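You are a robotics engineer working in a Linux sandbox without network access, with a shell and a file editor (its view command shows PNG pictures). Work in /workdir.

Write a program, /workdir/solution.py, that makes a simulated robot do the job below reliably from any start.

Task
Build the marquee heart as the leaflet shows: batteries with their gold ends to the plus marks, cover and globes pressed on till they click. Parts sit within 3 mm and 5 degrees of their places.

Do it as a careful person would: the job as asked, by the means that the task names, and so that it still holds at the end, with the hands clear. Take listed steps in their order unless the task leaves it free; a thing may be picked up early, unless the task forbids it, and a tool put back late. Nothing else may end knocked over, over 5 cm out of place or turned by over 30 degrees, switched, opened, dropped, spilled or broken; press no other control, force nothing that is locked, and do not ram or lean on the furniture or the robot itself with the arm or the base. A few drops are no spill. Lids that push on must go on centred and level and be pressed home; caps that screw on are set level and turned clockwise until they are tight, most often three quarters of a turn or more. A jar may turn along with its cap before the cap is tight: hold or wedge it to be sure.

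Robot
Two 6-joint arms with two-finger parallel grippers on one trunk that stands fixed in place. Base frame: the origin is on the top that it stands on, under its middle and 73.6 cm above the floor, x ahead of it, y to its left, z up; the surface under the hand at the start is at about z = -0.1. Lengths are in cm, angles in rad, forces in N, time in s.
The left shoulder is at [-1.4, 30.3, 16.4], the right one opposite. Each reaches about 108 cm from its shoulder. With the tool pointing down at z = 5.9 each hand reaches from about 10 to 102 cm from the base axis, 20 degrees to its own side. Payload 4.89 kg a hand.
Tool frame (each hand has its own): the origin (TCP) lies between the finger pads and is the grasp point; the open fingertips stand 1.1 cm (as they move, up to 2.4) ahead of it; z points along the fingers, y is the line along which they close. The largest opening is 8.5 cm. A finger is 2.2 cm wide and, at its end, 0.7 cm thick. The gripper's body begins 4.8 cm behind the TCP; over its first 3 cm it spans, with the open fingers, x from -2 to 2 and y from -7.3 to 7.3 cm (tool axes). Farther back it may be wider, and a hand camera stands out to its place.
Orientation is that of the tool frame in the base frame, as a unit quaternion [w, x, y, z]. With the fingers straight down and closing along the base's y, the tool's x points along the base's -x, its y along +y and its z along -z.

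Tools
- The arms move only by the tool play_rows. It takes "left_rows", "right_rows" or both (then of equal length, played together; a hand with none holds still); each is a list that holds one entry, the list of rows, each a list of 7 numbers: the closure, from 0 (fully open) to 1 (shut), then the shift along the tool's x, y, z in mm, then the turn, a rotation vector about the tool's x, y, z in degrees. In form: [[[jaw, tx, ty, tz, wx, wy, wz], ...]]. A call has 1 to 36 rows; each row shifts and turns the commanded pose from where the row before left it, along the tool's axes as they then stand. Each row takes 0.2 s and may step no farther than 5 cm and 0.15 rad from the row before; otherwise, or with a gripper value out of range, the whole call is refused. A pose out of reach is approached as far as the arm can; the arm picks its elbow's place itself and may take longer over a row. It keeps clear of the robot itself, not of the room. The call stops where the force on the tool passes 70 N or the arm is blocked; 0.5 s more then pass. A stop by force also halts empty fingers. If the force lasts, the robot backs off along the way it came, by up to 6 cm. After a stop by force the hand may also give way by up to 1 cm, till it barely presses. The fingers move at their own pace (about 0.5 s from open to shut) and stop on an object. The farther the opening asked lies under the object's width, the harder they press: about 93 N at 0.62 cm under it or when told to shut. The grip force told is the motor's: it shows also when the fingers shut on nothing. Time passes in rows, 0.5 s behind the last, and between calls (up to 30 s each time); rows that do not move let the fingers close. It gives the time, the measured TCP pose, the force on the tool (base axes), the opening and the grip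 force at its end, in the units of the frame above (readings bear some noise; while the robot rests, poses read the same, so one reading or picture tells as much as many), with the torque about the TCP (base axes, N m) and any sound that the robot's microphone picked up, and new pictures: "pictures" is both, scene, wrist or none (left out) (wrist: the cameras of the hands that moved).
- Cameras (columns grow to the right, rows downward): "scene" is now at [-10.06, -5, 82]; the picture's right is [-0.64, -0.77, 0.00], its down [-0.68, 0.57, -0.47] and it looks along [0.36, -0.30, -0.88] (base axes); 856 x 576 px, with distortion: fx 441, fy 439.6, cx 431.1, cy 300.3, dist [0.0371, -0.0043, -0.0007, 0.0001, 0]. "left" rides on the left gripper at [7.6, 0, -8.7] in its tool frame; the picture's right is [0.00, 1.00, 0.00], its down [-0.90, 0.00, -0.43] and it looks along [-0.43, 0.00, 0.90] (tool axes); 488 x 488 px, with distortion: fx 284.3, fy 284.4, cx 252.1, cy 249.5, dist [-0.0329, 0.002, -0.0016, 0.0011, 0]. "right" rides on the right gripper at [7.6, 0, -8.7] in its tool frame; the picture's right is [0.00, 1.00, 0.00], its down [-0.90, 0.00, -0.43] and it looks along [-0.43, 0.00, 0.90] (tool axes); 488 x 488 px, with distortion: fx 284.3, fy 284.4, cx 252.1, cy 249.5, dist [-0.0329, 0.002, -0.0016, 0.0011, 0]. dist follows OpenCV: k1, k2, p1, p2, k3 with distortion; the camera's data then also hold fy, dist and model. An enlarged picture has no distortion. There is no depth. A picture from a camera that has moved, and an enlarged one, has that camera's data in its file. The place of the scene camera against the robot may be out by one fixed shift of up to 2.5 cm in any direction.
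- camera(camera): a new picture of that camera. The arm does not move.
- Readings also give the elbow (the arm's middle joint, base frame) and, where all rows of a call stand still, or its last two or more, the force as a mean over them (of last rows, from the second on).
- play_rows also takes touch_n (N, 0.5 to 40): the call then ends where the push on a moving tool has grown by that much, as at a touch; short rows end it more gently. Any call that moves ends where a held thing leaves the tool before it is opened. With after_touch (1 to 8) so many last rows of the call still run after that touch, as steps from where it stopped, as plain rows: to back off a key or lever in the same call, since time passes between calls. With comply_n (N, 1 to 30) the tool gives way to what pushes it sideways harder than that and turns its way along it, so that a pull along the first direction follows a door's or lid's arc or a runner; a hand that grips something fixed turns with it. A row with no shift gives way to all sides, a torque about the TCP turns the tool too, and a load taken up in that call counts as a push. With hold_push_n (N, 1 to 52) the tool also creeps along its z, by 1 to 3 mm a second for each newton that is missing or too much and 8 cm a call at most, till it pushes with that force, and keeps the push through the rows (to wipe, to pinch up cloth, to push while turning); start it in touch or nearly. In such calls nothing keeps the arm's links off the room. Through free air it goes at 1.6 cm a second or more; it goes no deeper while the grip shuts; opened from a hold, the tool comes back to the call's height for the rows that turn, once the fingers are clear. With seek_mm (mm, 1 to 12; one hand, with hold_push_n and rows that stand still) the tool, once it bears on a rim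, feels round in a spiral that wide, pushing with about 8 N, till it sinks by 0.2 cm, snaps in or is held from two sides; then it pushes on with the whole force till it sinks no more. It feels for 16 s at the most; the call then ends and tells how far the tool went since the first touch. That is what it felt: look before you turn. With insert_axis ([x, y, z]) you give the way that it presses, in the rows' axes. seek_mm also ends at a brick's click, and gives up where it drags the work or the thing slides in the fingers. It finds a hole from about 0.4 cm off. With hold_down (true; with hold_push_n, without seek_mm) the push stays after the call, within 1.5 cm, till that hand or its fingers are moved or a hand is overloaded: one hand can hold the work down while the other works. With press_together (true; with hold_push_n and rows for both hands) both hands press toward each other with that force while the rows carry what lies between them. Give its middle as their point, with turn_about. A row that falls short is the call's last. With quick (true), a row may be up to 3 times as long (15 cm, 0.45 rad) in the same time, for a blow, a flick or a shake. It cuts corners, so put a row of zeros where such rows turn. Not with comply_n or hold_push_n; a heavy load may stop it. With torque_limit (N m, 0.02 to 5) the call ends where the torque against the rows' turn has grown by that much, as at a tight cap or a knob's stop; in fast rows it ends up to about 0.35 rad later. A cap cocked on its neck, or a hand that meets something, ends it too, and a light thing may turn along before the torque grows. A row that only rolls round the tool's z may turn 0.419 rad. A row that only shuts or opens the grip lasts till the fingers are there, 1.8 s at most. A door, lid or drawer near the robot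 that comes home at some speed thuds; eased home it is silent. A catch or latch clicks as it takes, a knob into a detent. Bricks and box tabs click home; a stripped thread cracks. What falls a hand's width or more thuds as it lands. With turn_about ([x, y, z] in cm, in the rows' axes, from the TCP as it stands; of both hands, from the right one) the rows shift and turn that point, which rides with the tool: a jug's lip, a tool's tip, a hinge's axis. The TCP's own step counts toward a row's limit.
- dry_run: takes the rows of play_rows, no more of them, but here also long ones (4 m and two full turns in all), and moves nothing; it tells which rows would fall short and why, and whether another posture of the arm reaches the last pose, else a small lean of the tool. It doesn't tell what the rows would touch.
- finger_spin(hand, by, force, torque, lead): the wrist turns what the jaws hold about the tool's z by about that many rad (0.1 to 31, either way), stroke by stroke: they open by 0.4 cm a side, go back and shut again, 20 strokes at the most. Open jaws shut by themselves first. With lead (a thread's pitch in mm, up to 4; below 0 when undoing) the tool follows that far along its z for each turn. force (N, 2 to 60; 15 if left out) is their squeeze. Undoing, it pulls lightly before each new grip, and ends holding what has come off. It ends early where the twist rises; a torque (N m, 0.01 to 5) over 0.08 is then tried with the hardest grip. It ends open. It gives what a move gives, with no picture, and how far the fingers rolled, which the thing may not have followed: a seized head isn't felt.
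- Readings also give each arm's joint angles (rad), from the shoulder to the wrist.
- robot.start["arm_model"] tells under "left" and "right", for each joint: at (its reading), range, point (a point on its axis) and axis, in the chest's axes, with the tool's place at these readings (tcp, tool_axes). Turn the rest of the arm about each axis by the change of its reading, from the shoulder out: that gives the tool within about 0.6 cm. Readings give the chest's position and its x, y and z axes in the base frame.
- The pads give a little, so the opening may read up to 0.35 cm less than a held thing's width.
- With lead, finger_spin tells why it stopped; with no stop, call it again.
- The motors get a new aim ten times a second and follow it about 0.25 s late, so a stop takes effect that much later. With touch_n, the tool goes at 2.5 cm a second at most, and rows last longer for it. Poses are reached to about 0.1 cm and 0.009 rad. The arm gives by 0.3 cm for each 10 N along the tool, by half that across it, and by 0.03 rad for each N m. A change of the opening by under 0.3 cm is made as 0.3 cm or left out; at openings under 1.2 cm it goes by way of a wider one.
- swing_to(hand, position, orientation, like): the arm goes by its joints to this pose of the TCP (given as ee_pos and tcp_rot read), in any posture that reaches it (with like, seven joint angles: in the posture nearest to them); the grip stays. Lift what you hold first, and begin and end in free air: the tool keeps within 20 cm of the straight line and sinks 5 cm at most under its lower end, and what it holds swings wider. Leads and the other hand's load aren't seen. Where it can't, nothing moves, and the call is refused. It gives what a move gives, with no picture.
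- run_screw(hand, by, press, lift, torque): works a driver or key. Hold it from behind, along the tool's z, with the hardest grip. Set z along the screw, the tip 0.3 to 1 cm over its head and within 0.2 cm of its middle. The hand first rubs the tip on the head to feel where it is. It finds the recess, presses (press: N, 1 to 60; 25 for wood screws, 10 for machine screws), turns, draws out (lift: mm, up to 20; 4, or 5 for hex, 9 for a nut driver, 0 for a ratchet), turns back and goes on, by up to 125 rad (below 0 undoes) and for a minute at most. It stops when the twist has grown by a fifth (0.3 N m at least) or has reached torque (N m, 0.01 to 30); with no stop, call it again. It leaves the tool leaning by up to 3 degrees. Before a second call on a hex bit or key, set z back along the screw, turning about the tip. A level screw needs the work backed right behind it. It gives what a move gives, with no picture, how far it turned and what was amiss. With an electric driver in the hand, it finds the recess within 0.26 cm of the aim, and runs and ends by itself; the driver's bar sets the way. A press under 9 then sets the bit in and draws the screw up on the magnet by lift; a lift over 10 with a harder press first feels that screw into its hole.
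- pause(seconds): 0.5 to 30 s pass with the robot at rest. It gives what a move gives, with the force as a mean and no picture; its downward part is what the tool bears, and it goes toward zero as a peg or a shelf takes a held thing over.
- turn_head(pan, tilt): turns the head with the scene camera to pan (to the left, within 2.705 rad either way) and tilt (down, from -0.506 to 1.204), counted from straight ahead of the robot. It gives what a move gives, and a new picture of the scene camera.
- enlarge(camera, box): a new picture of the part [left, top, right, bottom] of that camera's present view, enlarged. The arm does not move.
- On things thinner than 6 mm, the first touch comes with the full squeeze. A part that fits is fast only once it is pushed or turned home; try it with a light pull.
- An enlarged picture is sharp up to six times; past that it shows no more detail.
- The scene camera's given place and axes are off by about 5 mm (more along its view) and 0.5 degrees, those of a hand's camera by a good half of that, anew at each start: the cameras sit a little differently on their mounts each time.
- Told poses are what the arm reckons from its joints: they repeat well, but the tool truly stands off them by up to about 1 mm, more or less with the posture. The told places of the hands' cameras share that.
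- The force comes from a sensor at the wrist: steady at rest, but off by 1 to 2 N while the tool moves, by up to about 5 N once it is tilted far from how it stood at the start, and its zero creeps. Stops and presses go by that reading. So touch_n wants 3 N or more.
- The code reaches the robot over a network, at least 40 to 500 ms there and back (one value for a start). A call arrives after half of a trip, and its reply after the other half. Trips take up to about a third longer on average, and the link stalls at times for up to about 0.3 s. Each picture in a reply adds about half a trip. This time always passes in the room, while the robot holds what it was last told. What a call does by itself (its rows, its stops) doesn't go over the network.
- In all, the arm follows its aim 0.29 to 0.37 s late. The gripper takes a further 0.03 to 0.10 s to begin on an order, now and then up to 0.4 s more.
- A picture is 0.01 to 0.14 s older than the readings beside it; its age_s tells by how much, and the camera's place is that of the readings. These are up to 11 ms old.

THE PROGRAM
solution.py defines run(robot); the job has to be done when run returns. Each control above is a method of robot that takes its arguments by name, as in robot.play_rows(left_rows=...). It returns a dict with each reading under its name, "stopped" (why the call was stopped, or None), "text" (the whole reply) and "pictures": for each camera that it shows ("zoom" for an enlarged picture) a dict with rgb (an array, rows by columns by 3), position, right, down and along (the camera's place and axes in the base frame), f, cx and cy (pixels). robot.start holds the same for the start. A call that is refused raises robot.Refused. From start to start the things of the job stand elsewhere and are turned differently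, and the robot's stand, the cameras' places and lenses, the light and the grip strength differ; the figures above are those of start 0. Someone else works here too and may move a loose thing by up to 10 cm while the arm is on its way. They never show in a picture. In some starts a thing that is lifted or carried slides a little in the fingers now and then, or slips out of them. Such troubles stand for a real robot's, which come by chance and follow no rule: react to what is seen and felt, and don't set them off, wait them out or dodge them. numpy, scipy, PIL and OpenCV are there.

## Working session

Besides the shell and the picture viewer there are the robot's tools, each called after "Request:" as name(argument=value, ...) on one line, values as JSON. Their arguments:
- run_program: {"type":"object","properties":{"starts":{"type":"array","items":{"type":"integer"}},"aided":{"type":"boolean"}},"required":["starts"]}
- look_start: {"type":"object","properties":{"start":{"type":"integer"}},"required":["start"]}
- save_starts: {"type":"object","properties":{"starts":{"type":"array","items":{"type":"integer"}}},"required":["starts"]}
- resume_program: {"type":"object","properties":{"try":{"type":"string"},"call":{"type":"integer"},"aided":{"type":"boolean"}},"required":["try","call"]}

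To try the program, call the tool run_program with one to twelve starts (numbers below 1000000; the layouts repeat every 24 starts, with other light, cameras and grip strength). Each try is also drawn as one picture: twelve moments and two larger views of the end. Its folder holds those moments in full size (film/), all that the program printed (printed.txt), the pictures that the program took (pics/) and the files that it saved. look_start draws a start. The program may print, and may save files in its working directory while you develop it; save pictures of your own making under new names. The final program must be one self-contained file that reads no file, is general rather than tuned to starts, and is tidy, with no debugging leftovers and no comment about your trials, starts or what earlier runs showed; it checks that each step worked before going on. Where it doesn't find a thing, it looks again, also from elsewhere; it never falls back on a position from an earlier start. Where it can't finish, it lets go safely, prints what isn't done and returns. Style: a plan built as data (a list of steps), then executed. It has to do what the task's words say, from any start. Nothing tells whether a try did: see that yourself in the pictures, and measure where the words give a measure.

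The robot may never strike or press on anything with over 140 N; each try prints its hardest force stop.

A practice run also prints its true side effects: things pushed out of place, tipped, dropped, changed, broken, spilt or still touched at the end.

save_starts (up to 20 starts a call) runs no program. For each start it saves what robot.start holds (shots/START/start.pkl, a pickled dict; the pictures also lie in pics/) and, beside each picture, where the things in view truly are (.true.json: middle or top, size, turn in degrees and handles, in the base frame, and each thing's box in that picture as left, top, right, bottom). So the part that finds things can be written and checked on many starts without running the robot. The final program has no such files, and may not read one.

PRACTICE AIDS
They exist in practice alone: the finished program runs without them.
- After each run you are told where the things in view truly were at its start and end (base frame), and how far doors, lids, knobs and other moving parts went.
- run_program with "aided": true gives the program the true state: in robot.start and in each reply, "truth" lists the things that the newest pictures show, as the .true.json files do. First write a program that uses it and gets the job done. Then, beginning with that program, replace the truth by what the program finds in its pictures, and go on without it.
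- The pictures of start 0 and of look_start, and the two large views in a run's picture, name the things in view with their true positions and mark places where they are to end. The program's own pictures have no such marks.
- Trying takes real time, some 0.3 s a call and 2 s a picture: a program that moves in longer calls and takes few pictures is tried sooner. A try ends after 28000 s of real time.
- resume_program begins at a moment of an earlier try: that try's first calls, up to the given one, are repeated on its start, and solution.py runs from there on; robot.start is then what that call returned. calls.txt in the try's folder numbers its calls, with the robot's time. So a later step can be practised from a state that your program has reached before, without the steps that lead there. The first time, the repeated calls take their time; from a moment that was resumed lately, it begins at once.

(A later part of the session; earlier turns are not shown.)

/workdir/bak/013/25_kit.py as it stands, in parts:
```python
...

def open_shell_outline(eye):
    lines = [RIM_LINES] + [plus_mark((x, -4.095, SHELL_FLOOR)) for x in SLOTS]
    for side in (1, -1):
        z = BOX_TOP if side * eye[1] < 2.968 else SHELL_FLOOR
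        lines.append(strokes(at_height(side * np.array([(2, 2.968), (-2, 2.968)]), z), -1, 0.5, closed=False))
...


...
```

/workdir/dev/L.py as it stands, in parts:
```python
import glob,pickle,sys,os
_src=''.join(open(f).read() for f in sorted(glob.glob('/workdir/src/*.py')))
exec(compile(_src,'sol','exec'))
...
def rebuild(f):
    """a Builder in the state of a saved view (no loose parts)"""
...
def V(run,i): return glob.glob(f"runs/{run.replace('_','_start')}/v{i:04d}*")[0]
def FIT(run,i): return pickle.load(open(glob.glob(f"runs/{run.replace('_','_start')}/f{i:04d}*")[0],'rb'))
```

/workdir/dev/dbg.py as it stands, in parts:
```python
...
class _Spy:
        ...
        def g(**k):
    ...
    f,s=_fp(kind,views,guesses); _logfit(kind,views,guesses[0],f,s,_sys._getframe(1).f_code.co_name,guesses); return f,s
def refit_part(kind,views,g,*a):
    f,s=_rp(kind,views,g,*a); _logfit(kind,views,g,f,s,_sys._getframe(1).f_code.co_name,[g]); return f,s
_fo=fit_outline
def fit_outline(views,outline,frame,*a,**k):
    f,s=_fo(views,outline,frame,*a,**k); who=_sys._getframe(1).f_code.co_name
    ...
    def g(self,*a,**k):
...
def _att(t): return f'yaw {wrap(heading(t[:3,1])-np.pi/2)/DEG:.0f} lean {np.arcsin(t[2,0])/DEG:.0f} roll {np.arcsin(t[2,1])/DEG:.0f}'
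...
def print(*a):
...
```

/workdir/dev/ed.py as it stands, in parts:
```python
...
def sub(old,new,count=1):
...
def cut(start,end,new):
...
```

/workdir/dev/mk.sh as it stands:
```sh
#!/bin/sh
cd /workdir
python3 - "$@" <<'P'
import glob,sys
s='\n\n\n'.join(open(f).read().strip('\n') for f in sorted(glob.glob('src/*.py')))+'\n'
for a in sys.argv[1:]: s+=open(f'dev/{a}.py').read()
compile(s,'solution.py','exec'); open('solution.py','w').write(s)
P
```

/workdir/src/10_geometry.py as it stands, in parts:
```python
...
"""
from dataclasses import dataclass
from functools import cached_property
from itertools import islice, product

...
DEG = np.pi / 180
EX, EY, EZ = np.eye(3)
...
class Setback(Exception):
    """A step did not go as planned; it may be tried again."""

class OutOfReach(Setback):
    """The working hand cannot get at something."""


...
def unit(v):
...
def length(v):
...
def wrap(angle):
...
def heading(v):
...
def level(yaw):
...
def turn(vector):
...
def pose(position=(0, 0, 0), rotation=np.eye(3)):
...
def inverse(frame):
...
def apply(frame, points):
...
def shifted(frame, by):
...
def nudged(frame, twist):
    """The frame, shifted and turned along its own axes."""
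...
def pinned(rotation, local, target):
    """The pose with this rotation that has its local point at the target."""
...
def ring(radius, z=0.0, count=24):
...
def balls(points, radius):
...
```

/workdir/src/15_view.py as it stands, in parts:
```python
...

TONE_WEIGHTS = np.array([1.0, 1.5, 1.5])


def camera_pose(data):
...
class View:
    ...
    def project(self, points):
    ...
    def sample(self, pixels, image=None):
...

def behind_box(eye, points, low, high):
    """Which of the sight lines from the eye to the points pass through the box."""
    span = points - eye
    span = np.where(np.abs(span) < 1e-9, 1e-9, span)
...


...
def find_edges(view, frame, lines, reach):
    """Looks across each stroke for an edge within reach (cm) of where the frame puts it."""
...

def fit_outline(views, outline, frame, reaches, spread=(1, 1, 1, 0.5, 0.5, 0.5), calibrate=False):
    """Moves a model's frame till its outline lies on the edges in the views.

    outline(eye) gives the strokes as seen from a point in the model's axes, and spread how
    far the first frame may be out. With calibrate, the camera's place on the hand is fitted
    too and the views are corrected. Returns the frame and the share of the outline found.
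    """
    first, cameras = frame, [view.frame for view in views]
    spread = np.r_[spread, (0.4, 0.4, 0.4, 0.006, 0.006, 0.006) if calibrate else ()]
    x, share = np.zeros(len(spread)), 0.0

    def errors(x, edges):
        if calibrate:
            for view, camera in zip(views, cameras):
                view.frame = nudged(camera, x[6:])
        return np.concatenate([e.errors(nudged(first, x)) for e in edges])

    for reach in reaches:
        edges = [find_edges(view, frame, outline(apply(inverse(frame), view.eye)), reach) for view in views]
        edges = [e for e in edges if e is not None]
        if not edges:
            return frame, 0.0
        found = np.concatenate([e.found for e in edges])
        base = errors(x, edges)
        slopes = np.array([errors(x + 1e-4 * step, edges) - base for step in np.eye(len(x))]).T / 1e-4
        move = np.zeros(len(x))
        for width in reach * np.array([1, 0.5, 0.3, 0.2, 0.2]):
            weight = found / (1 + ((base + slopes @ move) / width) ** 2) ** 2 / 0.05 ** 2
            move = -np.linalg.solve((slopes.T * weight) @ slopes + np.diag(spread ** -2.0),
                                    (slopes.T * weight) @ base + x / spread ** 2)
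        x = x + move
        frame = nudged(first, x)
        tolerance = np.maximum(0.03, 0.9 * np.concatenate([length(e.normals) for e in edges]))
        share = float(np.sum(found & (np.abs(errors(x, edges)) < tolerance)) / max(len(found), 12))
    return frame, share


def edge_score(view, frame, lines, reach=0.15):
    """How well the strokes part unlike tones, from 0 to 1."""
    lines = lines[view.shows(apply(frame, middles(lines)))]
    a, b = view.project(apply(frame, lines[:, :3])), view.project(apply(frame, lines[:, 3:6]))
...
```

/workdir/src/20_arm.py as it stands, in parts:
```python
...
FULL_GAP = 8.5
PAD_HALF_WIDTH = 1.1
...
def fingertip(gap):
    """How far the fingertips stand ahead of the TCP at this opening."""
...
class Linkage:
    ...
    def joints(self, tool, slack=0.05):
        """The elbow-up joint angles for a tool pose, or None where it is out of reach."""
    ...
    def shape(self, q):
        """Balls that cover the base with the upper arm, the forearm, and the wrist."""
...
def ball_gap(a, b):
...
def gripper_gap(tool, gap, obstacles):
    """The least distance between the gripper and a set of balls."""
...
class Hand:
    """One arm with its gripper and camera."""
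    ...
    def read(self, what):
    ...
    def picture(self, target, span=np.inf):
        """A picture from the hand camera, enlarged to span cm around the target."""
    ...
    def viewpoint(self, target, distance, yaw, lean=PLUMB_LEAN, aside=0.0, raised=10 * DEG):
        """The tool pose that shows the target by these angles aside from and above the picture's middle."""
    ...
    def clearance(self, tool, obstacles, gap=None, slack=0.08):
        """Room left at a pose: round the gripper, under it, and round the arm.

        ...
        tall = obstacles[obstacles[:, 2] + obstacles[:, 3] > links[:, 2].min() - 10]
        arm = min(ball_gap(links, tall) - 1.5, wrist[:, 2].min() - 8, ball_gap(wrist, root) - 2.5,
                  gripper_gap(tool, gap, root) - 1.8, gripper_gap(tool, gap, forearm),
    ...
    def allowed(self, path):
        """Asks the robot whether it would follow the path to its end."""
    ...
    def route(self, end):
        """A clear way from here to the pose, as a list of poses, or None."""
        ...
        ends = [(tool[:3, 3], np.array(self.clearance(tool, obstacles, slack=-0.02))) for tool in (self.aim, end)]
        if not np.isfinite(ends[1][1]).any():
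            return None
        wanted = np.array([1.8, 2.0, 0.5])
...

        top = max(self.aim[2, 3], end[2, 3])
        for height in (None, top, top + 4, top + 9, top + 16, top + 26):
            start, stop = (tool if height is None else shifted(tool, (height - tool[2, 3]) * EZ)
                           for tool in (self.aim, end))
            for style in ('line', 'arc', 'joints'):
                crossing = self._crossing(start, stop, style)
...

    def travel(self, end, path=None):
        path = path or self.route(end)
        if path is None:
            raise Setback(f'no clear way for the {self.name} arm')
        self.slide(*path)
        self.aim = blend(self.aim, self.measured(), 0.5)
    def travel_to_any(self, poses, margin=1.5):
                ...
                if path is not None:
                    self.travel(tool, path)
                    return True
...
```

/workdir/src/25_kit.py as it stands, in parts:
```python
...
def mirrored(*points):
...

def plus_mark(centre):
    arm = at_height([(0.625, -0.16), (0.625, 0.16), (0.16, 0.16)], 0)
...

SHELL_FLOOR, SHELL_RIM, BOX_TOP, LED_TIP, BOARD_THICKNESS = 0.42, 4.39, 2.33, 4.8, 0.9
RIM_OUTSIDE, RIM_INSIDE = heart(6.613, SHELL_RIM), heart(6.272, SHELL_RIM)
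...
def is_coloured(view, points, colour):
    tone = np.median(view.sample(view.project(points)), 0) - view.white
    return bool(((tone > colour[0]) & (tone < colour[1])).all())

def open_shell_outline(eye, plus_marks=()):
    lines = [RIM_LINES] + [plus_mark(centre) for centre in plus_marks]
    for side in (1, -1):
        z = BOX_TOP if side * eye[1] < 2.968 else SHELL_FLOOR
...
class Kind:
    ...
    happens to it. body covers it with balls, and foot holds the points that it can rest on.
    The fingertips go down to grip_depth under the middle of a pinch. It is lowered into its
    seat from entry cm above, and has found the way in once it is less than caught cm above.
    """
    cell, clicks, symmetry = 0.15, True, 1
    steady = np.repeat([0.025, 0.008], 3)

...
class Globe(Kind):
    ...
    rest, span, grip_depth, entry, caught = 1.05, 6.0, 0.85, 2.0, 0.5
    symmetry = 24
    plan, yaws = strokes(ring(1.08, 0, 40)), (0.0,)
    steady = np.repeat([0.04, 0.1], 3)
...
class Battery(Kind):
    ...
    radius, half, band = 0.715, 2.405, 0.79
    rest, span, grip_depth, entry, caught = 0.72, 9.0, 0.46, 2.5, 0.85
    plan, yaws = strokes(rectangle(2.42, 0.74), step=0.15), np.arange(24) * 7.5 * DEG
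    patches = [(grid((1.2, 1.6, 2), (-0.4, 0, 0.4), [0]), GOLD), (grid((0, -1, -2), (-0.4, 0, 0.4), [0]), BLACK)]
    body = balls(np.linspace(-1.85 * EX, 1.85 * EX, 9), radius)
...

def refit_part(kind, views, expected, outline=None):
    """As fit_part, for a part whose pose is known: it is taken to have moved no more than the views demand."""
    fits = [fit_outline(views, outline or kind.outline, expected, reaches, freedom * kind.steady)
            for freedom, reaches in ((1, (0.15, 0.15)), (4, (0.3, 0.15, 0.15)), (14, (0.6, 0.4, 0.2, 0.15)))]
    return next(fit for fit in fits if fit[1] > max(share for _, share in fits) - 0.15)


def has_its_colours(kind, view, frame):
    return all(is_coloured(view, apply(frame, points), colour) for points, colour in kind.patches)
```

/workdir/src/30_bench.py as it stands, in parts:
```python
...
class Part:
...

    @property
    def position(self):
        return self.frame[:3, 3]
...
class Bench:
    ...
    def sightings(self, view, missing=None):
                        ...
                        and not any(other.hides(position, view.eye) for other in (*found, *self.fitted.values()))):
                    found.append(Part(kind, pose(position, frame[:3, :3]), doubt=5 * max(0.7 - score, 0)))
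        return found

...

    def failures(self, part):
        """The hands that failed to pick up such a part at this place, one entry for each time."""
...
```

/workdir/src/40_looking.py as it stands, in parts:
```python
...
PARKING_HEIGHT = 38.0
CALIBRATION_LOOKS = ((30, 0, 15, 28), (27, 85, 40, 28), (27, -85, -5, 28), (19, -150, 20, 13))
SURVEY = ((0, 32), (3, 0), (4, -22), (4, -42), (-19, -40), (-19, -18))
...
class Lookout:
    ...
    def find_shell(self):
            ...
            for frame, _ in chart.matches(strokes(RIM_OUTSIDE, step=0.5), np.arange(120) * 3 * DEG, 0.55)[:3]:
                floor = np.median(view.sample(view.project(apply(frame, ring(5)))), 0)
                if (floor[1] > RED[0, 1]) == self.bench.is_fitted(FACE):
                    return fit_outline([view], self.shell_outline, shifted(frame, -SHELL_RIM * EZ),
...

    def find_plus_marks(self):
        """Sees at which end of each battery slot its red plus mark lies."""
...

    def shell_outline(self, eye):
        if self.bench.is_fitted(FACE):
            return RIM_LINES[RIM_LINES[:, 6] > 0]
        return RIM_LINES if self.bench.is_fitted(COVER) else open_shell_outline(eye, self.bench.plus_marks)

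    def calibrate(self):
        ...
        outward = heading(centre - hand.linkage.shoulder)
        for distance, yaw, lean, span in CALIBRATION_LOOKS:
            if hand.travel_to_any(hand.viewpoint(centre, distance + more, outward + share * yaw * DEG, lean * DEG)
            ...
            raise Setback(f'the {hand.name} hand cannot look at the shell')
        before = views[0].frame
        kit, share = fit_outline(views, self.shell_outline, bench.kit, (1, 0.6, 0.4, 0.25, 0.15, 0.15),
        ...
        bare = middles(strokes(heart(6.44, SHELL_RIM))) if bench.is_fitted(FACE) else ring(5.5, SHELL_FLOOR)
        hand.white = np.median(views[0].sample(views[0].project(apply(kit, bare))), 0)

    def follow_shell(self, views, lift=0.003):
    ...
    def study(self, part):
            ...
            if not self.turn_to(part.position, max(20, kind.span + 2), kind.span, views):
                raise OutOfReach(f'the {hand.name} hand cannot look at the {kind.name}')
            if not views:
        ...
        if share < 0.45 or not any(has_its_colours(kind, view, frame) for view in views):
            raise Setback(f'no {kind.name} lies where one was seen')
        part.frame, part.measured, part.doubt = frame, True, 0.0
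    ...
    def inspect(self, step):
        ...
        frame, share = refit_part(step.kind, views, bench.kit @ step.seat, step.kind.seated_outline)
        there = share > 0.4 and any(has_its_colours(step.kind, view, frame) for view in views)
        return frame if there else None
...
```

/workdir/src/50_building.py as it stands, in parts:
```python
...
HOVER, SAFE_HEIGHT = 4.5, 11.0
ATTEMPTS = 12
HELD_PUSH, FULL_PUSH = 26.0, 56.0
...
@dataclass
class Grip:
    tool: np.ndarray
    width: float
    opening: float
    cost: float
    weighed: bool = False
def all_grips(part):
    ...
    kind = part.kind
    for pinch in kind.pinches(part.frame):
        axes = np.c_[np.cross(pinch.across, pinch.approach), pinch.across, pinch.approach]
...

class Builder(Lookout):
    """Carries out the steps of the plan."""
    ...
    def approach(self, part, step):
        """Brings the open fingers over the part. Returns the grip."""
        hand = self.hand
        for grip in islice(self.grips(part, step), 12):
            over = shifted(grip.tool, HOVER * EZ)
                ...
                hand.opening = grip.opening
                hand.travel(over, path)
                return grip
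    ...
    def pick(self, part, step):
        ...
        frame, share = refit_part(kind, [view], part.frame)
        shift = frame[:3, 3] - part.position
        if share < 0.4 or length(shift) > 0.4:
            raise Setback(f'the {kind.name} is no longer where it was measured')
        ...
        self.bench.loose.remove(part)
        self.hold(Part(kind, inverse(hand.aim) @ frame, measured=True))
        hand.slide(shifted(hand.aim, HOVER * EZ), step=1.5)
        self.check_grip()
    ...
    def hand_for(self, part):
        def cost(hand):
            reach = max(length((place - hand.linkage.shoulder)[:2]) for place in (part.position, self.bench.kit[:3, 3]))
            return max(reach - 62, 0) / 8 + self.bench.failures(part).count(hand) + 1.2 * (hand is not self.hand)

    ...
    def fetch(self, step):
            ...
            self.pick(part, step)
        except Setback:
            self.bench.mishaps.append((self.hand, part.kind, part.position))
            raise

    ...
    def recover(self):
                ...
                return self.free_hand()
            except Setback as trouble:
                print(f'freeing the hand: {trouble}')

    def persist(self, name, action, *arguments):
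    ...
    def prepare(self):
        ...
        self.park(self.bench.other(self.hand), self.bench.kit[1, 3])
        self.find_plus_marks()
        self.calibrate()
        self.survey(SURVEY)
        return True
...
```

```bash
cd /workdir; cat > dev/t.py <<'E'
from ed import *
sub("from dataclasses import dataclass\n","from copy import copy\nfrom dataclasses import dataclass\n")
cut("def fit_outline(","def edge_score(",'''def fit_outline(views, outline, frame, reaches, spread=(1, 1, 1, 0.5, 0.5, 0.5), calibrate=False):
    """Moves a model's frame till its outline lies on the edges in the views.

    outline(eye) gives the strokes as seen from a point in the model's axes, and spread how
    far the first frame may be out. Of several views, each may be a little off its told place.
    With calibrate, the camera's place on the hand is fitted too and the views are corrected.
    Returns the frame and the share of the outline that was found.
    """
    first, share, trials = frame, 0.0, [view.twin() for view in views]
    spread = np.r_[spread, MOUNT_DOUBT if calibrate else (), VIEW_DOUBT * len(views) if len(views) > 1 else ()]
    x, sways = np.zeros(len(spread)), 12 if calibrate else 6

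    def errors(x, edges):
        mount = nudged(np.eye(4), x[6:]) if calibrate else np.eye(4)
        for trial, view, sway in zip(trials, views, x[sways:].reshape(-1, 3)):
            trial.frame = view.frame @ shifted(mount, sway)
        moved = nudged(first, x)
        return np.concatenate([e.errors(moved) for e in edges])

    for reach in reaches:
        edges = [find_edges(view, frame, outline(apply(inverse(frame), view.eye)), reach) for view in trials]
        edges = [e for e in edges if e is not None]
        if not edges:
            return frame, 0.0
        found = np.concatenate([e.found for e in edges])
        base = errors(x, edges)
        slopes = np.array([errors(x + 1e-4 * step, edges) - base for step in np.eye(len(x))]).T / 1e-4
        move = np.zeros(len(x))
        for width in reach * np.array([1, 0.5, 0.3, 0.2, 0.2]):
            weight = found / (1 + ((base + slopes @ move) / width) ** 2) ** 2 / 0.05 ** 2
            move = -np.linalg.solve((slopes.T * weight) @ slopes + np.diag(spread ** -2.0),
                                    (slopes.T * weight) @ base + x / spread ** 2)
        x = x + move
        frame = nudged(first, x)
        tolerance = np.maximum(0.03, 0.9 * np.concatenate([length(e.normals) for e in edges]))
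        share = float(np.sum(found & (np.abs(errors(x, edges)) < tolerance)) / max(len(found), 12))
    if calibrate:
        for view in views:
            view.frame = nudged(view.frame, x[6:])
    return frame, share


''')
sub("TONE_WEIGHTS = np.array([1.0, 1.5, 1.5])\n","TONE_WEIGHTS = np.array([1.0, 1.5, 1.5])\nMOUNT_DOUBT, VIEW_DOUBT = (0.4, 0.4, 0.4, 0.006, 0.006, 0.006), (0.04, 0.04, 0.1)\n")
sub('''    @property
    def eye(self):''','''    def twin(self):
        """The same picture, with a camera of its own to move."""
        other = copy(self)
        other.tones = self.tones
        return other

    @property
    def eye(self):''')
# calibration and plus marks
sub("CALIBRATION_LOOKS = ((30, 0, 15, 28), (27, 85, 40, 28), (27, -85, -5, 28), (19, -150, 20, 13))","CALIBRATION_LOOKS = ((85, 25, -22), (85, 25, 22), (0, -15, 0), (0, 55, 0), (-85, 25, -22), (-85, 25, 22))")
cut("        for distance, yaw, lean, span in CALIBRATION_LOOKS:","        before = views[0].frame",'''        for yaw, lean, aside in np.array(CALIBRATION_LOOKS) * DEG:
            if hand.travel_to_any(hand.viewpoint(centre, distance, outward + yaw + more * DEG, lean, aside)
                                  for more in (0, 25, -25, 50, -50, 90, -90) for distance in (30, 36)):
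                views.append(hand.picture(centre + 3 * EZ, 32))
        if len(views) < 4:
            raise OutOfReach(f'the {hand.name} hand cannot look at the shell')
''')
sub('''        hand.white = np.median(views[0].sample(views[0].project(apply(kit, bare))), 0)
''','''        hand.white = np.median([view.tone(apply(kit, bare)) for view in views], 0)
        return views
''')
cut("    def find_plus_marks(self):","    def shell_outline(",'''    def find_plus_marks(self, views):
        """Sees at which end of each battery slot its red plus mark lies."""
        def redness(place):
            return sum(view.tone(apply(self.bench.kit, place + ring(0.15)))[1] for view in views)

        self.bench.plus_marks = [max(at_height(mirrored((x, PLUS_ASIDE)), SHELL_FLOOR), key=redness) for x in SLOTS]

''')
sub("        self.find_plus_marks()\n        self.calibrate()\n","        self.find_plus_marks(self.calibrate())\n")
sub("open_shell_outline(eye, self.bench.plus_marks)","open_shell_outline(eye)")
sub('''def open_shell_outline(eye, plus_marks=()):
    lines = [RIM_LINES] + [plus_mark(centre) for centre in plus_marks]
''','''def open_shell_outline(eye):
    """The rim, and the outer edges of the battery box's end walls."""
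    lines = [RIM_LINES]
''')
cut("def plus_mark(centre):","SHELL_FLOOR, SHELL_RIM,","")
sub('''

def behind_box(''','''
    def tone(self, points):
        return np.median(self.sample(self.project(points)), 0)


def behind_box(''')
sub("np.median(view.sample(view.project(points)), 0) - view.white","view.tone(points) - view.white")
sub('''                floor = np.median(view.sample(view.project(apply(frame, ring(5)))), 0)
                if (floor[1] > RED[0, 1])''','''                if (view.tone(apply(frame, ring(5)))[1] > RED[0, 1])''')
# arm margins
sub("ball_gap(links, tall) - 1.5, wrist[:, 2].min() - 8,","ball_gap(links, tall) - 3.3, wrist[:, 2].min() - 10.5,")
# skewed pinches
sub('''class Grip:
    tool: np.ndarray
''','''class Grip:
    """A tool pose at which to shut the fingers; settling is how the part moves as they shut."""
    tool: np.ndarray
    settling: np.ndarray
''')
cut("    for pinch in kind.pinches(part.frame):","class Builder",'''    for pinch, skew in product(kind.pinches(part.frame), DEG * np.array(kind.skews)):
        settling = pinned(turn(skew * pinch.approach), pinch.middle, pinch.middle)
        axes = settling[:3, :3] @ np.c_[np.cross(pinch.across, pinch.approach), pinch.across, pinch.approach]
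        span = pinch.width / np.cos(skew) + 2.4 * PAD_HALF_WIDTH * abs(np.tan(skew))
        for lean in {pinch.lean, 1.12 * pinch.lean, *(DEG * np.array([-35, -18, 0, 18, 35, 45]))}:
            offset = 0.47 * np.clip(lean / (40 * DEG), -1, 1)
            depth = (kind.grip_depth - (PAD_HALF_WIDTH - abs(offset)) * abs(np.sin(lean))) / np.cos(lean)
            for rise, play in product((0, 0.3), (0.6, 0.25)):
                tool = pinned(axes @ turn(lean * EY), (-offset, 0, fingertip(pinch.width) - depth),
                              pinch.middle + rise * kind.grip_depth * EZ)
                cost = pinch.cost + 5 * abs(skew) + abs(lean - pinch.lean) + 3 * rise + 0.3 * (0.6 - play)
                if span + 2 * play <= FULL_GAP:
                    yield Grip(tool, settling, pinch.width, span + 2 * play, cost)


''')
sub("    cell, clicks, symmetry = 0.15, True, 1\n","    cell, clicks, symmetry, skews = 0.15, True, 1, (0,)\n")
sub("    symmetry = 2\n","    symmetry, skews = 2, (0, 20, -20)\n")
sub("0.72, 9.0, 0.46, 2.5, 0.85\n","0.72, 9.0, 0.46, 2.5, 0.85\n    skews = (0, 22, -22, 42, -42)\n")
sub('''    The fingertips go down to grip_depth under the middle of a pinch. It is lowered into its
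    seat from entry cm above, and has found the way in once it is less than caught cm above.
''','''    The fingertips go down to grip_depth under the middle of a pinch, and may stand askew to it
    by one of skews (degrees). It is lowered into its seat from entry cm above, and has found the
    way in once it is less than caught cm above.
''')
sub('''        shift = frame[:3, 3] - part.position
        if share''','''        sight = unit(frame[:3, 3] - view.eye)
        shift = np.cross(sight, np.cross(frame[:3, 3] - part.position, sight))
        frame = pose(part.position + shift, frame[:3, :3])
        if share''')
sub("inverse(hand.aim) @ frame, measured=True))\n        hand.slide","inverse(hand.aim) @ grip.settling @ frame, measured=True))\n        hand.slide")
sub("there = share > 0.4 and any(","there = share > 0.3 and any(")
# phantoms
sub('''                    found.append(Part(kind, pose(position, frame[:3, :3]), doubt=5 * max(0.7 - score, 0)))
''','''                    on_fixture = kind is not FACE and ball_gap(balls(position, 0.2), self.furniture()) < 0
                    found.append(Part(kind, pose(position, frame[:3, :3]),
                                      doubt=5 * max(0.7 - score, 0) + 1.5 * on_fixture))
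''')
sub('''class OutOfReach(Setback):
    """The working hand cannot get at something."""
''','''class NotThere(Setback):
    """A close look does not show a part where one was thought to lie."""
''')
sub("raise Setback(f'no {kind.name} lies where","raise NotThere(f'no {kind.name} lies where")
import re
for p in glob.glob('/workdir/src/*.py'):
    s=open(p).read(); open(p,'w').write(s.replace('OutOfReach','Setback'))
cut("    def failures(self, part):",None,'''    def doubt(self, part, hand=None):
        """What speaks against going for a part: a poor sighting, and failures (of this hand) at its place."""
        return part.doubt + sum(weight for by, kind, place, weight in self.mishaps
                                if hand in (None, by) and kind is part.kind and part.is_near(place))
''')
sub("self.bench.failures(part).count(hand)","self.bench.doubt(part, hand)")
sub('''        except Setback:
            self.bench.mishaps.append((self.hand, part.kind, part.position))
''','''        except Setback as trouble:
            self.bench.mishaps.append((self.hand, part.kind, part.position, 3 if isinstance(trouble, NotThere) else 1))
''')
sub("ATTEMPTS = 12","ATTEMPTS = 16")
E
python3 dev/t.py
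cat >> dev/dbg.py <<'E'
_pl=Hand._play
def _play(h,poses,**o):
    a=h.aim
    try: return _pl(h,poses,**o)
    except Setback:
        print(f'  {h.robot.n} STOP from',a[:3,3],_att(a),'to',poses[-1][:3,3],_att(poses[-1]),len(poses),'now',h.aim[:3,3],_att(h.aim),'q',h.q,'want',h.linkage.joints(poses[-1],0),'F',h.read('force'),'gap',h.gap,[l for l in h.reply['text'].split('\n') if not l.startswith(('left_','right_','chest','head','clock','taken'))]); raise
Hand._play=_play
E
cat > dev/t2.py <<'E'
from L import *
import time
B,v=rebuild(V('014_34',66)); h=B.hand; b=B.bench; F=FIT('014_34',66); step=make_plan(b.plus_marks)[1]
def att(t): return f'yaw {wrap(heading(t[:3,1])-np.pi/2)/DEG:.0f} lean {np.arcsin(t[2,0])/DEG:.0f}'
S=h.linkage.shoulder
for pos,rel in [((10.8,-54.6),-56),((21.7,-49.5),115),((4.7,-58.8),157),((13.9,-59.1),-128),((6,-54.6),0),((6,-53.5),90),((6,-54),45),((6,-54),-45),((18,-42),90),((18,-42),-60)]:
    p=np.array([*pos,0.]); p[2]=b.floor(p)[0]+.72
    part=Part(BATTERY,pose(p,turn((heading(p-S)+rel*DEG)*EZ)),True); t0=time.time()
    print(pos,rel,[(round(g.cost,2),round(g.opening,1),att(g.tool),h.route(shifted(g.tool,HOVER*EZ)) is not None) for g in islice(B.grips(part,step),2)],round(time.time()-t0,1))
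E
python3 dev/t2.py | sed 's/np.float64//g'; python3 dev/refit.py 014 globe study | awk '{print $2}' | tr '\n' ' '
```

```text
(10.8, -54.6) -56 [((2.53), (3.8), 'yaw 77 lean -35', False), ((2.64), (3.1), 'yaw 77 lean -35', False)] 2.8
(21.7, -49.5) 115 [((0.79), (2.6), 'yaw -91 lean 45', True), ((0.89), (1.9), 'yaw -91 lean 45', True)] 0.1
(4.7, -58.8) 157 [((0.31), (2.6), 'yaw 63 lean -18', True), ((0.42), (1.9), 'yaw 63 lean -18', True)] 1.2
(13.9, -59.1) -128 [((0.61), (2.6), 'yaw 167 lean -35', True), ((0.61), (2.6), 'yaw -13 lean 35', True)] 0.2
(6, -54.6) 0 [((0.61), (2.6), 'yaw 90 lean -35', False), ((0.72), (1.9), 'yaw 90 lean -35', False)] 2.5
(6, -53.5) 90 [((2.81), (6.2), 'yaw 90 lean -35', False), ((2.92), (5.5), 'yaw 90 lean -35', False)] 2.7
(6, -54) 45 [((0.61), (2.6), 'yaw -45 lean 35', True), ((0.61), (2.6), 'yaw 135 lean -35', False)] 1.4
(6, -54) -45 [((2.09), (2.6), 'yaw 45 lean -35', False), ((2.2), (1.9), 'yaw 45 lean -35', False)] 2.8
(18, -42) 90 [] 0.8
(18, -42) -60 [] 0.9
0.96->1.00 0.71->1.00 0.92->1.00 0.86->1.00 0.78->1.00 0.82->1.00 0.86->0.99 0.89->1.00 0.79->1.00 0.77->0.95 0.73->1.00 0.70->1.00 0.29->0.34 0.67->0.98 0.91->1.00 0.88->0.96 0.87->1.00 1.00->1.00 0.77->1.00 0.71->1.00 0.71->1.00 0.73->1.00 0.74->1.00 0.79->1.00 1.00->1.00 0.37->0.38 1.00->1.00 0.89->1.00 1.00->1.00 0.72->1.00 1.00->1.00 0.67->1.00 1.00->1.00 0.81->1.00 1.00->1.00 0.83->1.00 0.62->1.00 0.87->1.00 0.78->1.00 1.00->1.00 1.00->1.00 0.93->1.00 0.87->0.98 0.79->1.00 1.00->1.00 1.00->0.99 0.99->1.00 0.83->0.98 0.98->0.97 0.80->0.86 
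```

```bash
cd /workdir; cat > dev/t.py <<'E'
from ed import *
sub('''        top = max(self.aim[2, 3], end[2, 3])
''','''        def lifted(tool, height):
            """The pose, raised to this height and drawn away from the arm's own base."""
            out = (tool[:3, 3] - self.linkage.shoulder) * (1, 1, 0)
            return shifted(tool, (height - tool[2, 3]) * EZ + max(22 - length(out), 0) * unit(out))

        top = max(self.aim[2, 3], end[2, 3])
''')
sub('''            start, stop = (tool if height is None else shifted(tool, (height - tool[2, 3]) * EZ)
                           for tool in (self.aim, end))
''','''            start, stop = (tool if height is None else lifted(tool, height) for tool in (self.aim, end))
''')
E
python3 dev/t.py; sed -i 's/h.route(shifted(g.tool,HOVER\*EZ)) is not None)/h.route(shifted(g.tool,HOVER*EZ)) is not None,np.array(h.clearance(shifted(g.tool,HOVER*EZ),b.obstacles(h))).round(1).tolist())/; s/step),2)/step),1)/' dev/t2.py; python3 dev/t2.py | sed 's/np.float64//g'
```

```text
(10.8, -54.6) -56 [((2.53), (3.8), 'yaw 77 lean -35', False, [7.4, 5.8, 1.5])] 0.4
(21.7, -49.5) 115 [((0.79), (2.6), 'yaw -91 lean 45', True, [5.1, 5.7, 1.4])] 0.1
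(4.7, -58.8) 157 [((0.31), (2.6), 'yaw 63 lean -18', True, [12.7, 6.0, 1.7])] 0.3
(13.9, -59.1) -128 [((0.61), (2.6), 'yaw 167 lean -35', True, [6.6, 5.8, 5.9])] 0.1
(6, -54.6) 0 [((0.61), (2.6), 'yaw 90 lean -35', True, [10.7, 5.8, 1.5])] 0.3
(6, -53.5) 90 [((2.81), (6.2), 'yaw 90 lean -35', True, [10.5, 5.6, 0.4])] 0.4
(6, -54) 45 [((0.61), (2.6), 'yaw -45 lean 35', True, [11.5, 4.6, -0.2])] 0.1
(6, -54) -45 [((2.09), (2.6), 'yaw 45 lean -35', False, [13.4, 5.3, 0.1])] 0.3
(18, -42) 90 [] 0.8
(18, -42) -60 [] 0.8
```

```bash
cd /workdir; cat > dev/t3.py <<'E'
from L import *
B,v=rebuild(V('014_34',66)); h=B.hand; b=B.bench; F=FIT('014_34',66); step=make_plan(b.plus_marks)[1]
def att(t): return f'yaw {wrap(heading(t[:3,1])-np.pi/2)/DEG:.0f} lean {np.arcsin(t[2,0])/DEG:.0f}'
part=Part(BATTERY,F['frame'],True); ob=b.obstacles(h)
print(h.aim[:3,3],h.q)
for g in islice(B.grips(part,step),12):
    o=shifted(g.tool,HOVER*EZ); print(round(g.cost,2),att(g.tool),h.route(o) is not None,h.linkage.joints(o))
g=next(B.grips(part,step)); o=shifted(g.tool,HOVER*EZ); out=(o[:3,3]-h.linkage.shoulder)*(1,1,0)
for H in (12,25):
  for t in spaced(o,[shifted(o,(H-o[2,3])*EZ+(22-length(out))*unit(out))],3,1):
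    q=h.linkage.joints(t,0); root,fore,wr=h.linkage.shape(q); print(t[:3,3],np.array(h.clearance(t,ob,slack=0)),np.array([ball_gap(wr,root)-2.5,gripper_gap(t,8.5,root)-1.8,gripper_gap(t,8.5,fore)]))
E
python3 dev/t3.py
```

```text
[ 20.57 -53.93   8.15] [-1.2  -0.38  2.54  1.75  1.74 -0.35]
2.53 yaw 77 lean -34 False [-2.03 -0.42  2.59  1.59  1.71  2.95]
2.64 yaw 77 lean -34 False [-2.03 -0.42  2.59  1.59  1.71  2.95]
3.43 yaw 77 lean -34 False [-2.03 -0.42  2.59  1.58  1.71  2.95]
3.54 yaw 77 lean -34 False [-2.03 -0.42  2.59  1.58  1.71  2.95]
3.71 yaw -103 lean 44 True [-2.   -0.21  2.52  1.55  1.72 -0.15]
3.81 yaw -103 lean 44 True [-2.   -0.21  2.52  1.55  1.72 -0.15]
3.91 yaw 77 lean -34 False [-2.03 -0.46  2.61  1.56  1.7   2.95]
4.01 yaw 77 lean -34 False [-2.04 -0.38  2.57  1.61  1.71  2.94]
4.01 yaw 77 lean -34 False [-2.03 -0.46  2.61  1.57  1.7   2.95]
4.02 yaw 77 lean -34 False [-2.03 -0.46  2.61  1.56  1.7   2.95]
4.12 yaw 77 lean -34 False [-2.04 -0.38  2.57  1.61  1.71  2.94]
4.12 yaw 77 lean -34 False [-2.03 -0.46  2.61  1.57  1.7   2.95]
[ 11.38 -57.94   8.96] [7.84 7.33 4.18] [8.56 4.18 9.18]Traceback (most recent call last):
  File "/workdir/dev/t3.py", line 11, in <module>
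    q=h.linkage.joints(t,0); root,fore,wr=h.linkage.shape(q); print(t[:3,3],np.array(h.clearance(t,ob,slack=0)),np.array([ball_gap(wr,root)-2.5,gripper_gap(t,8.5,root)-1.8,gripper_gap(t,8.5,fore)]))
                                          ~~~~~~~~~~~~~~~^^^
  File "sol", line 454, in shape
  File "sol", line 413, in _axes
TypeError: 'NoneType' object is not subscriptable
```

```bash
cd /workdir; cat > dev/t.py <<'E'
from ed import *
sub('''            out = (tool[:3, 3] - self.linkage.shoulder) * (1, 1, 0)
            return shifted(tool, (height - tool[2, 3]) * EZ + max(22 - length(out), 0) * unit(out))
''','''            out = self.linkage.mirror @ level(self.linkage.joints(tool, -0.02)[0])
            radius = length((tool[:3, 3] - self.linkage.shoulder)[:2])
            return shifted(tool, (height - tool[2, 3]) * EZ + 1.5 * max(22 - radius, 0) * out)
''')
sub("        if not np.isfinite(ends[1][1]).any():\n","        if any(room.min() == -np.inf for _, room in ends):\n")
cut("        hand = self.hand\n        for grip in islice(self.grips","        raise Setback(f'the {hand.name} hand has no room",'''        hand, failed = self.hand, []
        for grip in self.grips(part, step):
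            over = shifted(grip.tool, HOVER * EZ)
            if len(failed) < 10 and not any(np.allclose(over[:3, :3], other) for other in failed):
                path = hand.route(over)
                if path is not None and hand.allowed([*path, grip.tool]):
                    hand.opening = grip.opening
                    hand.travel(over, path)
                    return grip
                failed.append(over[:3, :3])
''')
sub("from itertools import islice, product","from itertools import product")
sub('''    def travel(self, end, path=None):
        path = path or self.route(end)
        if path is None:
            raise Setback(f'no clear way for the {self.name} arm')
        self.slide''','''    def travel(self, path):
        self.slide''')
sub("hand.travel(over, path)","hand.travel(path)")
sub("self.travel(tool, path)","self.travel(path)")
E
python3 dev/t.py; echo "from itertools import islice" >> dev/L.py; python3 dev/t2.py | sed 's/np.float64//g'; python3 dev/refit.py 014 battery inspect; python3 dev/refit.py 014 face study;  python3 dev/refit.py 014_42 globe inspect | tail -5; dev/mk.sh dbg
```

```text
(10.8, -54.6) -56 [((2.53), (3.8), 'yaw 77 lean -35', True, [7.4, 5.8, 1.5])] 0.5
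(21.7, -49.5) 115 [((0.79), (2.6), 'yaw -91 lean 45', True, [5.1, 5.7, 1.4])] 0.1
(4.7, -58.8) 157 [((0.31), (2.6), 'yaw 63 lean -18', True, [12.7, 6.0, 1.7])] 0.3
(13.9, -59.1) -128 [((0.61), (2.6), 'yaw 167 lean -35', True, [6.6, 5.8, 5.9])] 0.2
(6, -54.6) 0 [((0.61), (2.6), 'yaw 90 lean -35', True, [10.7, 5.8, 1.5])] 0.3
(6, -53.5) 90 [((2.81), (6.2), 'yaw 90 lean -35', True, [10.5, 5.6, 0.4])] 0.4
(6, -54) 45 [((0.61), (2.6), 'yaw -45 lean 35', True, [11.5, 4.6, -0.2])] 0.1
(6, -54) -45 [((2.09), (2.6), 'yaw 45 lean -35', True, [13.4, 5.3, 0.1])] 0.5
(18, -42) 90 [] 0.9
(18, -42) -60 [] 0.9
014_start25/f0063_inspect 0.52->0.74 vs old [-0.02  0.02 -0.02] 0.2 vs guess [ 0.01 -0.01  0.  ] 0.4
014_start25/f0099_inspect 0.62->0.62 vs old [-0.04  0.03 -0.34] 0.4 vs guess [-0.01 -0.01  0.01] 0.3
014_start25/f0117_inspect 0.64->0.71 vs old [-0.    0.01 -0.02] 0.3 vs guess [ 0.01 -0.02  0.  ] 0.3
014_start30/f0059_inspect 0.75->0.81 vs old [-0.01  0.   -0.01] 0.0 vs guess [ 0.01 -0.   -0.  ] 0.3
014_start30/f0107_inspect 0.61->0.59 vs old [-0.06  0.02 -0.24] 0.3 vs guess [-0.01  0.01  0.  ] 0.1
014_start30/f0123_inspect 0.74->0.77 vs old [-0.01  0.01 -0.  ] 0.0 vs guess [ 0.01 -0.01 -0.  ] 0.2
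014_start34/f0058_inspect 0.42->0.54 vs old [-0.02 -0.01 -0.01] 0.1 vs guess [0.01 0.   0.  ] 0.1
014_start42/f0064_inspect 0.63->0.74 vs old [-0.01 -0.   -0.01] 0.2 vs guess [ 0.   -0.01 -0.  ] 0.2
014_start42/f0124_inspect 0.49->0.72 vs old [-0.01 -0.01 -0.17] 0.7 vs guess [ 0.06 -0.01  0.22] 1.0
014_start42/f0141_inspect 0.60->0.71 vs old [-0.    0.   -0.01] 0.2 vs guess [ 0.01 -0.01 -0.  ] 0.2
014_start25/f0159_study 0.61->0.81 vs old [ 0.03 -0.02  0.08] 0.2 vs guess [0.07 0.4  0.09] 4.8
014_start30/f0174_study 0.99->0.99 vs old [ 0.01 -0.01 -0.03] 0.2 vs guess [ 0.01  0.32 -0.22] 4.8
014_start42/f0204_study 0.84->0.96 vs old [ 0.   -0.01 -0.05] 0.1 vs guess [-0.03 -0.12 -0.29] 5.1
014_start42/f0519_inspect 0.94->0.97 vs old [0.01 0.01 0.05] 0.4 vs guess [ 0.   -0.01 -0.02] 0.3
014_start42/f0577_inspect 0.60->1.00 vs old [ 0.   -0.    0.02] 1.0 vs guess [-0.01  0.02 -0.01] 0.4
014_start42/f0612_inspect 0.63->0.96 vs old [0.   0.01 0.01] 2.4 vs guess [-0.03 -0.   -0.01] 0.4
014_start42/f0668_inspect 0.65->0.97 vs old [ 0.01 -0.    0.01] 2.5 vs guess [-0.    0.01 -0.01] 0.2
014_start42/f0708_inspect 0.84->0.96 vs old [ 0.   -0.01  0.01] 0.5 vs guess [-0.02  0.   -0.01] 0.1
```

```bash
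cd /workdir; cat > dev/t.py <<'E'
from ed import *
cut("def refit_part(","def has_its_colours",'''def refit_part(kind, views, expected, outline=None):
    """As fit_part, for a part whose pose is known. In a single view it moves no more than it has to."""
    least = np.repeat([0.5 if len(views) > 1 else 0.0, 0.0], 3)
    fits = [fit_outline(views, outline or kind.outline, expected, reaches, np.maximum(freedom * kind.steady, least))
            for freedom, reaches in ((1, (0.15, 0.15)), (4, (0.3, 0.15, 0.15)), (14, (0.6, 0.4, 0.2, 0.15)))]
    return next(fit for fit in fits if fit[1] > max(share for _, share in fits) - 0.12)


''')
E
python3 dev/t.py;  python3 dev/refit.py 01 battery inspect | cut -d' ' -f1,2,5- | sed 's/.*start//; s/ \[.*vs guess//'; python3 dev/refit.py 013_3 globe inspect | sed 's/.*start//; s/ vs old.*vs guess//'; dev/mk.sh dbg
```

```text
0/f0060_inspect 0.55->0.70 [ 0.   -0.07  0.9 ] 20.1
0/f0063_inspect 0.84->0.82 [ 0.03 -0.03  0.08] 0.3
0/f0117_inspect 0.82->0.74 [ 0.04 -0.03  0.51] 1.0
0/f0061_inspect 0.73->0.72 [ 0.04 -0.01 -0.07] 0.2
0/f0097_inspect 0.61->0.74 [ 0.08 -0.02  0.21] 1.0
0/f0114_inspect 0.64->0.69 [ 0.01 -0.01 -0.1 ] 0.4
3/f0059_inspect 0.65->0.72 [ 0.02 -0.02 -0.04] 0.1
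3/f0094_inspect 0.54->0.61 [-0.06  0.05  0.17] 0.3
3/f0112_inspect 0.58->0.65 [ 0.03 -0.02 -0.04] 0.1
25/f0063_inspect 0.52->0.74 [ 0.05 -0.04  0.04] 0.4
25/f0099_inspect 0.62->0.72 [ 0.04 -0.05  0.33] 0.6
25/f0117_inspect 0.64->0.74 [ 0.03 -0.05  0.04] 0.3
30/f0059_inspect 0.75->0.80 [ 0.02 -0.01 -0.01] 0.3
30/f0107_inspect 0.61->0.73 [ 0.06 -0.01  0.21] 0.3
30/f0123_inspect 0.74->0.77 [ 0.03 -0.02 -0.05] 0.2
34/f0058_inspect 0.42->0.51 [ 0.03 -0.01  0.08] 0.1
42/f0064_inspect 0.63->0.74 [ 0.   -0.01 -0.04] 0.2
42/f0124_inspect 0.49->0.72 [ 0.06 -0.02  0.39] 1.0
42/f0141_inspect 0.60->0.68 [ 0.02 -0.02 -0.01] 0.2
3/f0300_inspect 0.96->0.94 [0.03 0.01 0.16] 0.2
3/f0321_inspect 0.99->0.99 [ 0.02 -0.02 -0.01] 0.3
3/f0357_inspect 0.99->0.99 [0.02 0.02 0.14] 0.2
3/f0375_inspect 0.94->0.93 [-0.    0.03  0.01] 0.1
3/f0429_inspect 0.99->0.99 [ 0.    0.02 -0.04] 0.2
3/f0468_inspect 0.94->0.97 [-0.01  0.01  0.11] 0.1
3/f0486_inspect 0.99->0.96 [ 0.01 -0.01 -0.01] 0.2
3/f0544_inspect 0.96->0.96 [-0.    0.03  0.09] 0.3
3/f0561_inspect 0.96->0.93 [-0.02  0.   -0.01] 0.2
3/f0595_inspect 0.99->0.99 [0.02 0.   0.16] 0.2
3/f0614_inspect 0.69->0.97 [0.01 0.04 0.02] 0.1
3/f0653_inspect 1.00->0.99 [-0.01 -0.01  0.02] 0.1
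3/f0710_inspect 0.82->0.96 [ 0.03 -0.02 -0.07] 0.6
3/f0774_inspect 0.91->0.96 [0.01 0.02 0.05] 0.3
3/f0831_inspect 0.94->0.99 [0.   0.02 0.03] 0.4
```

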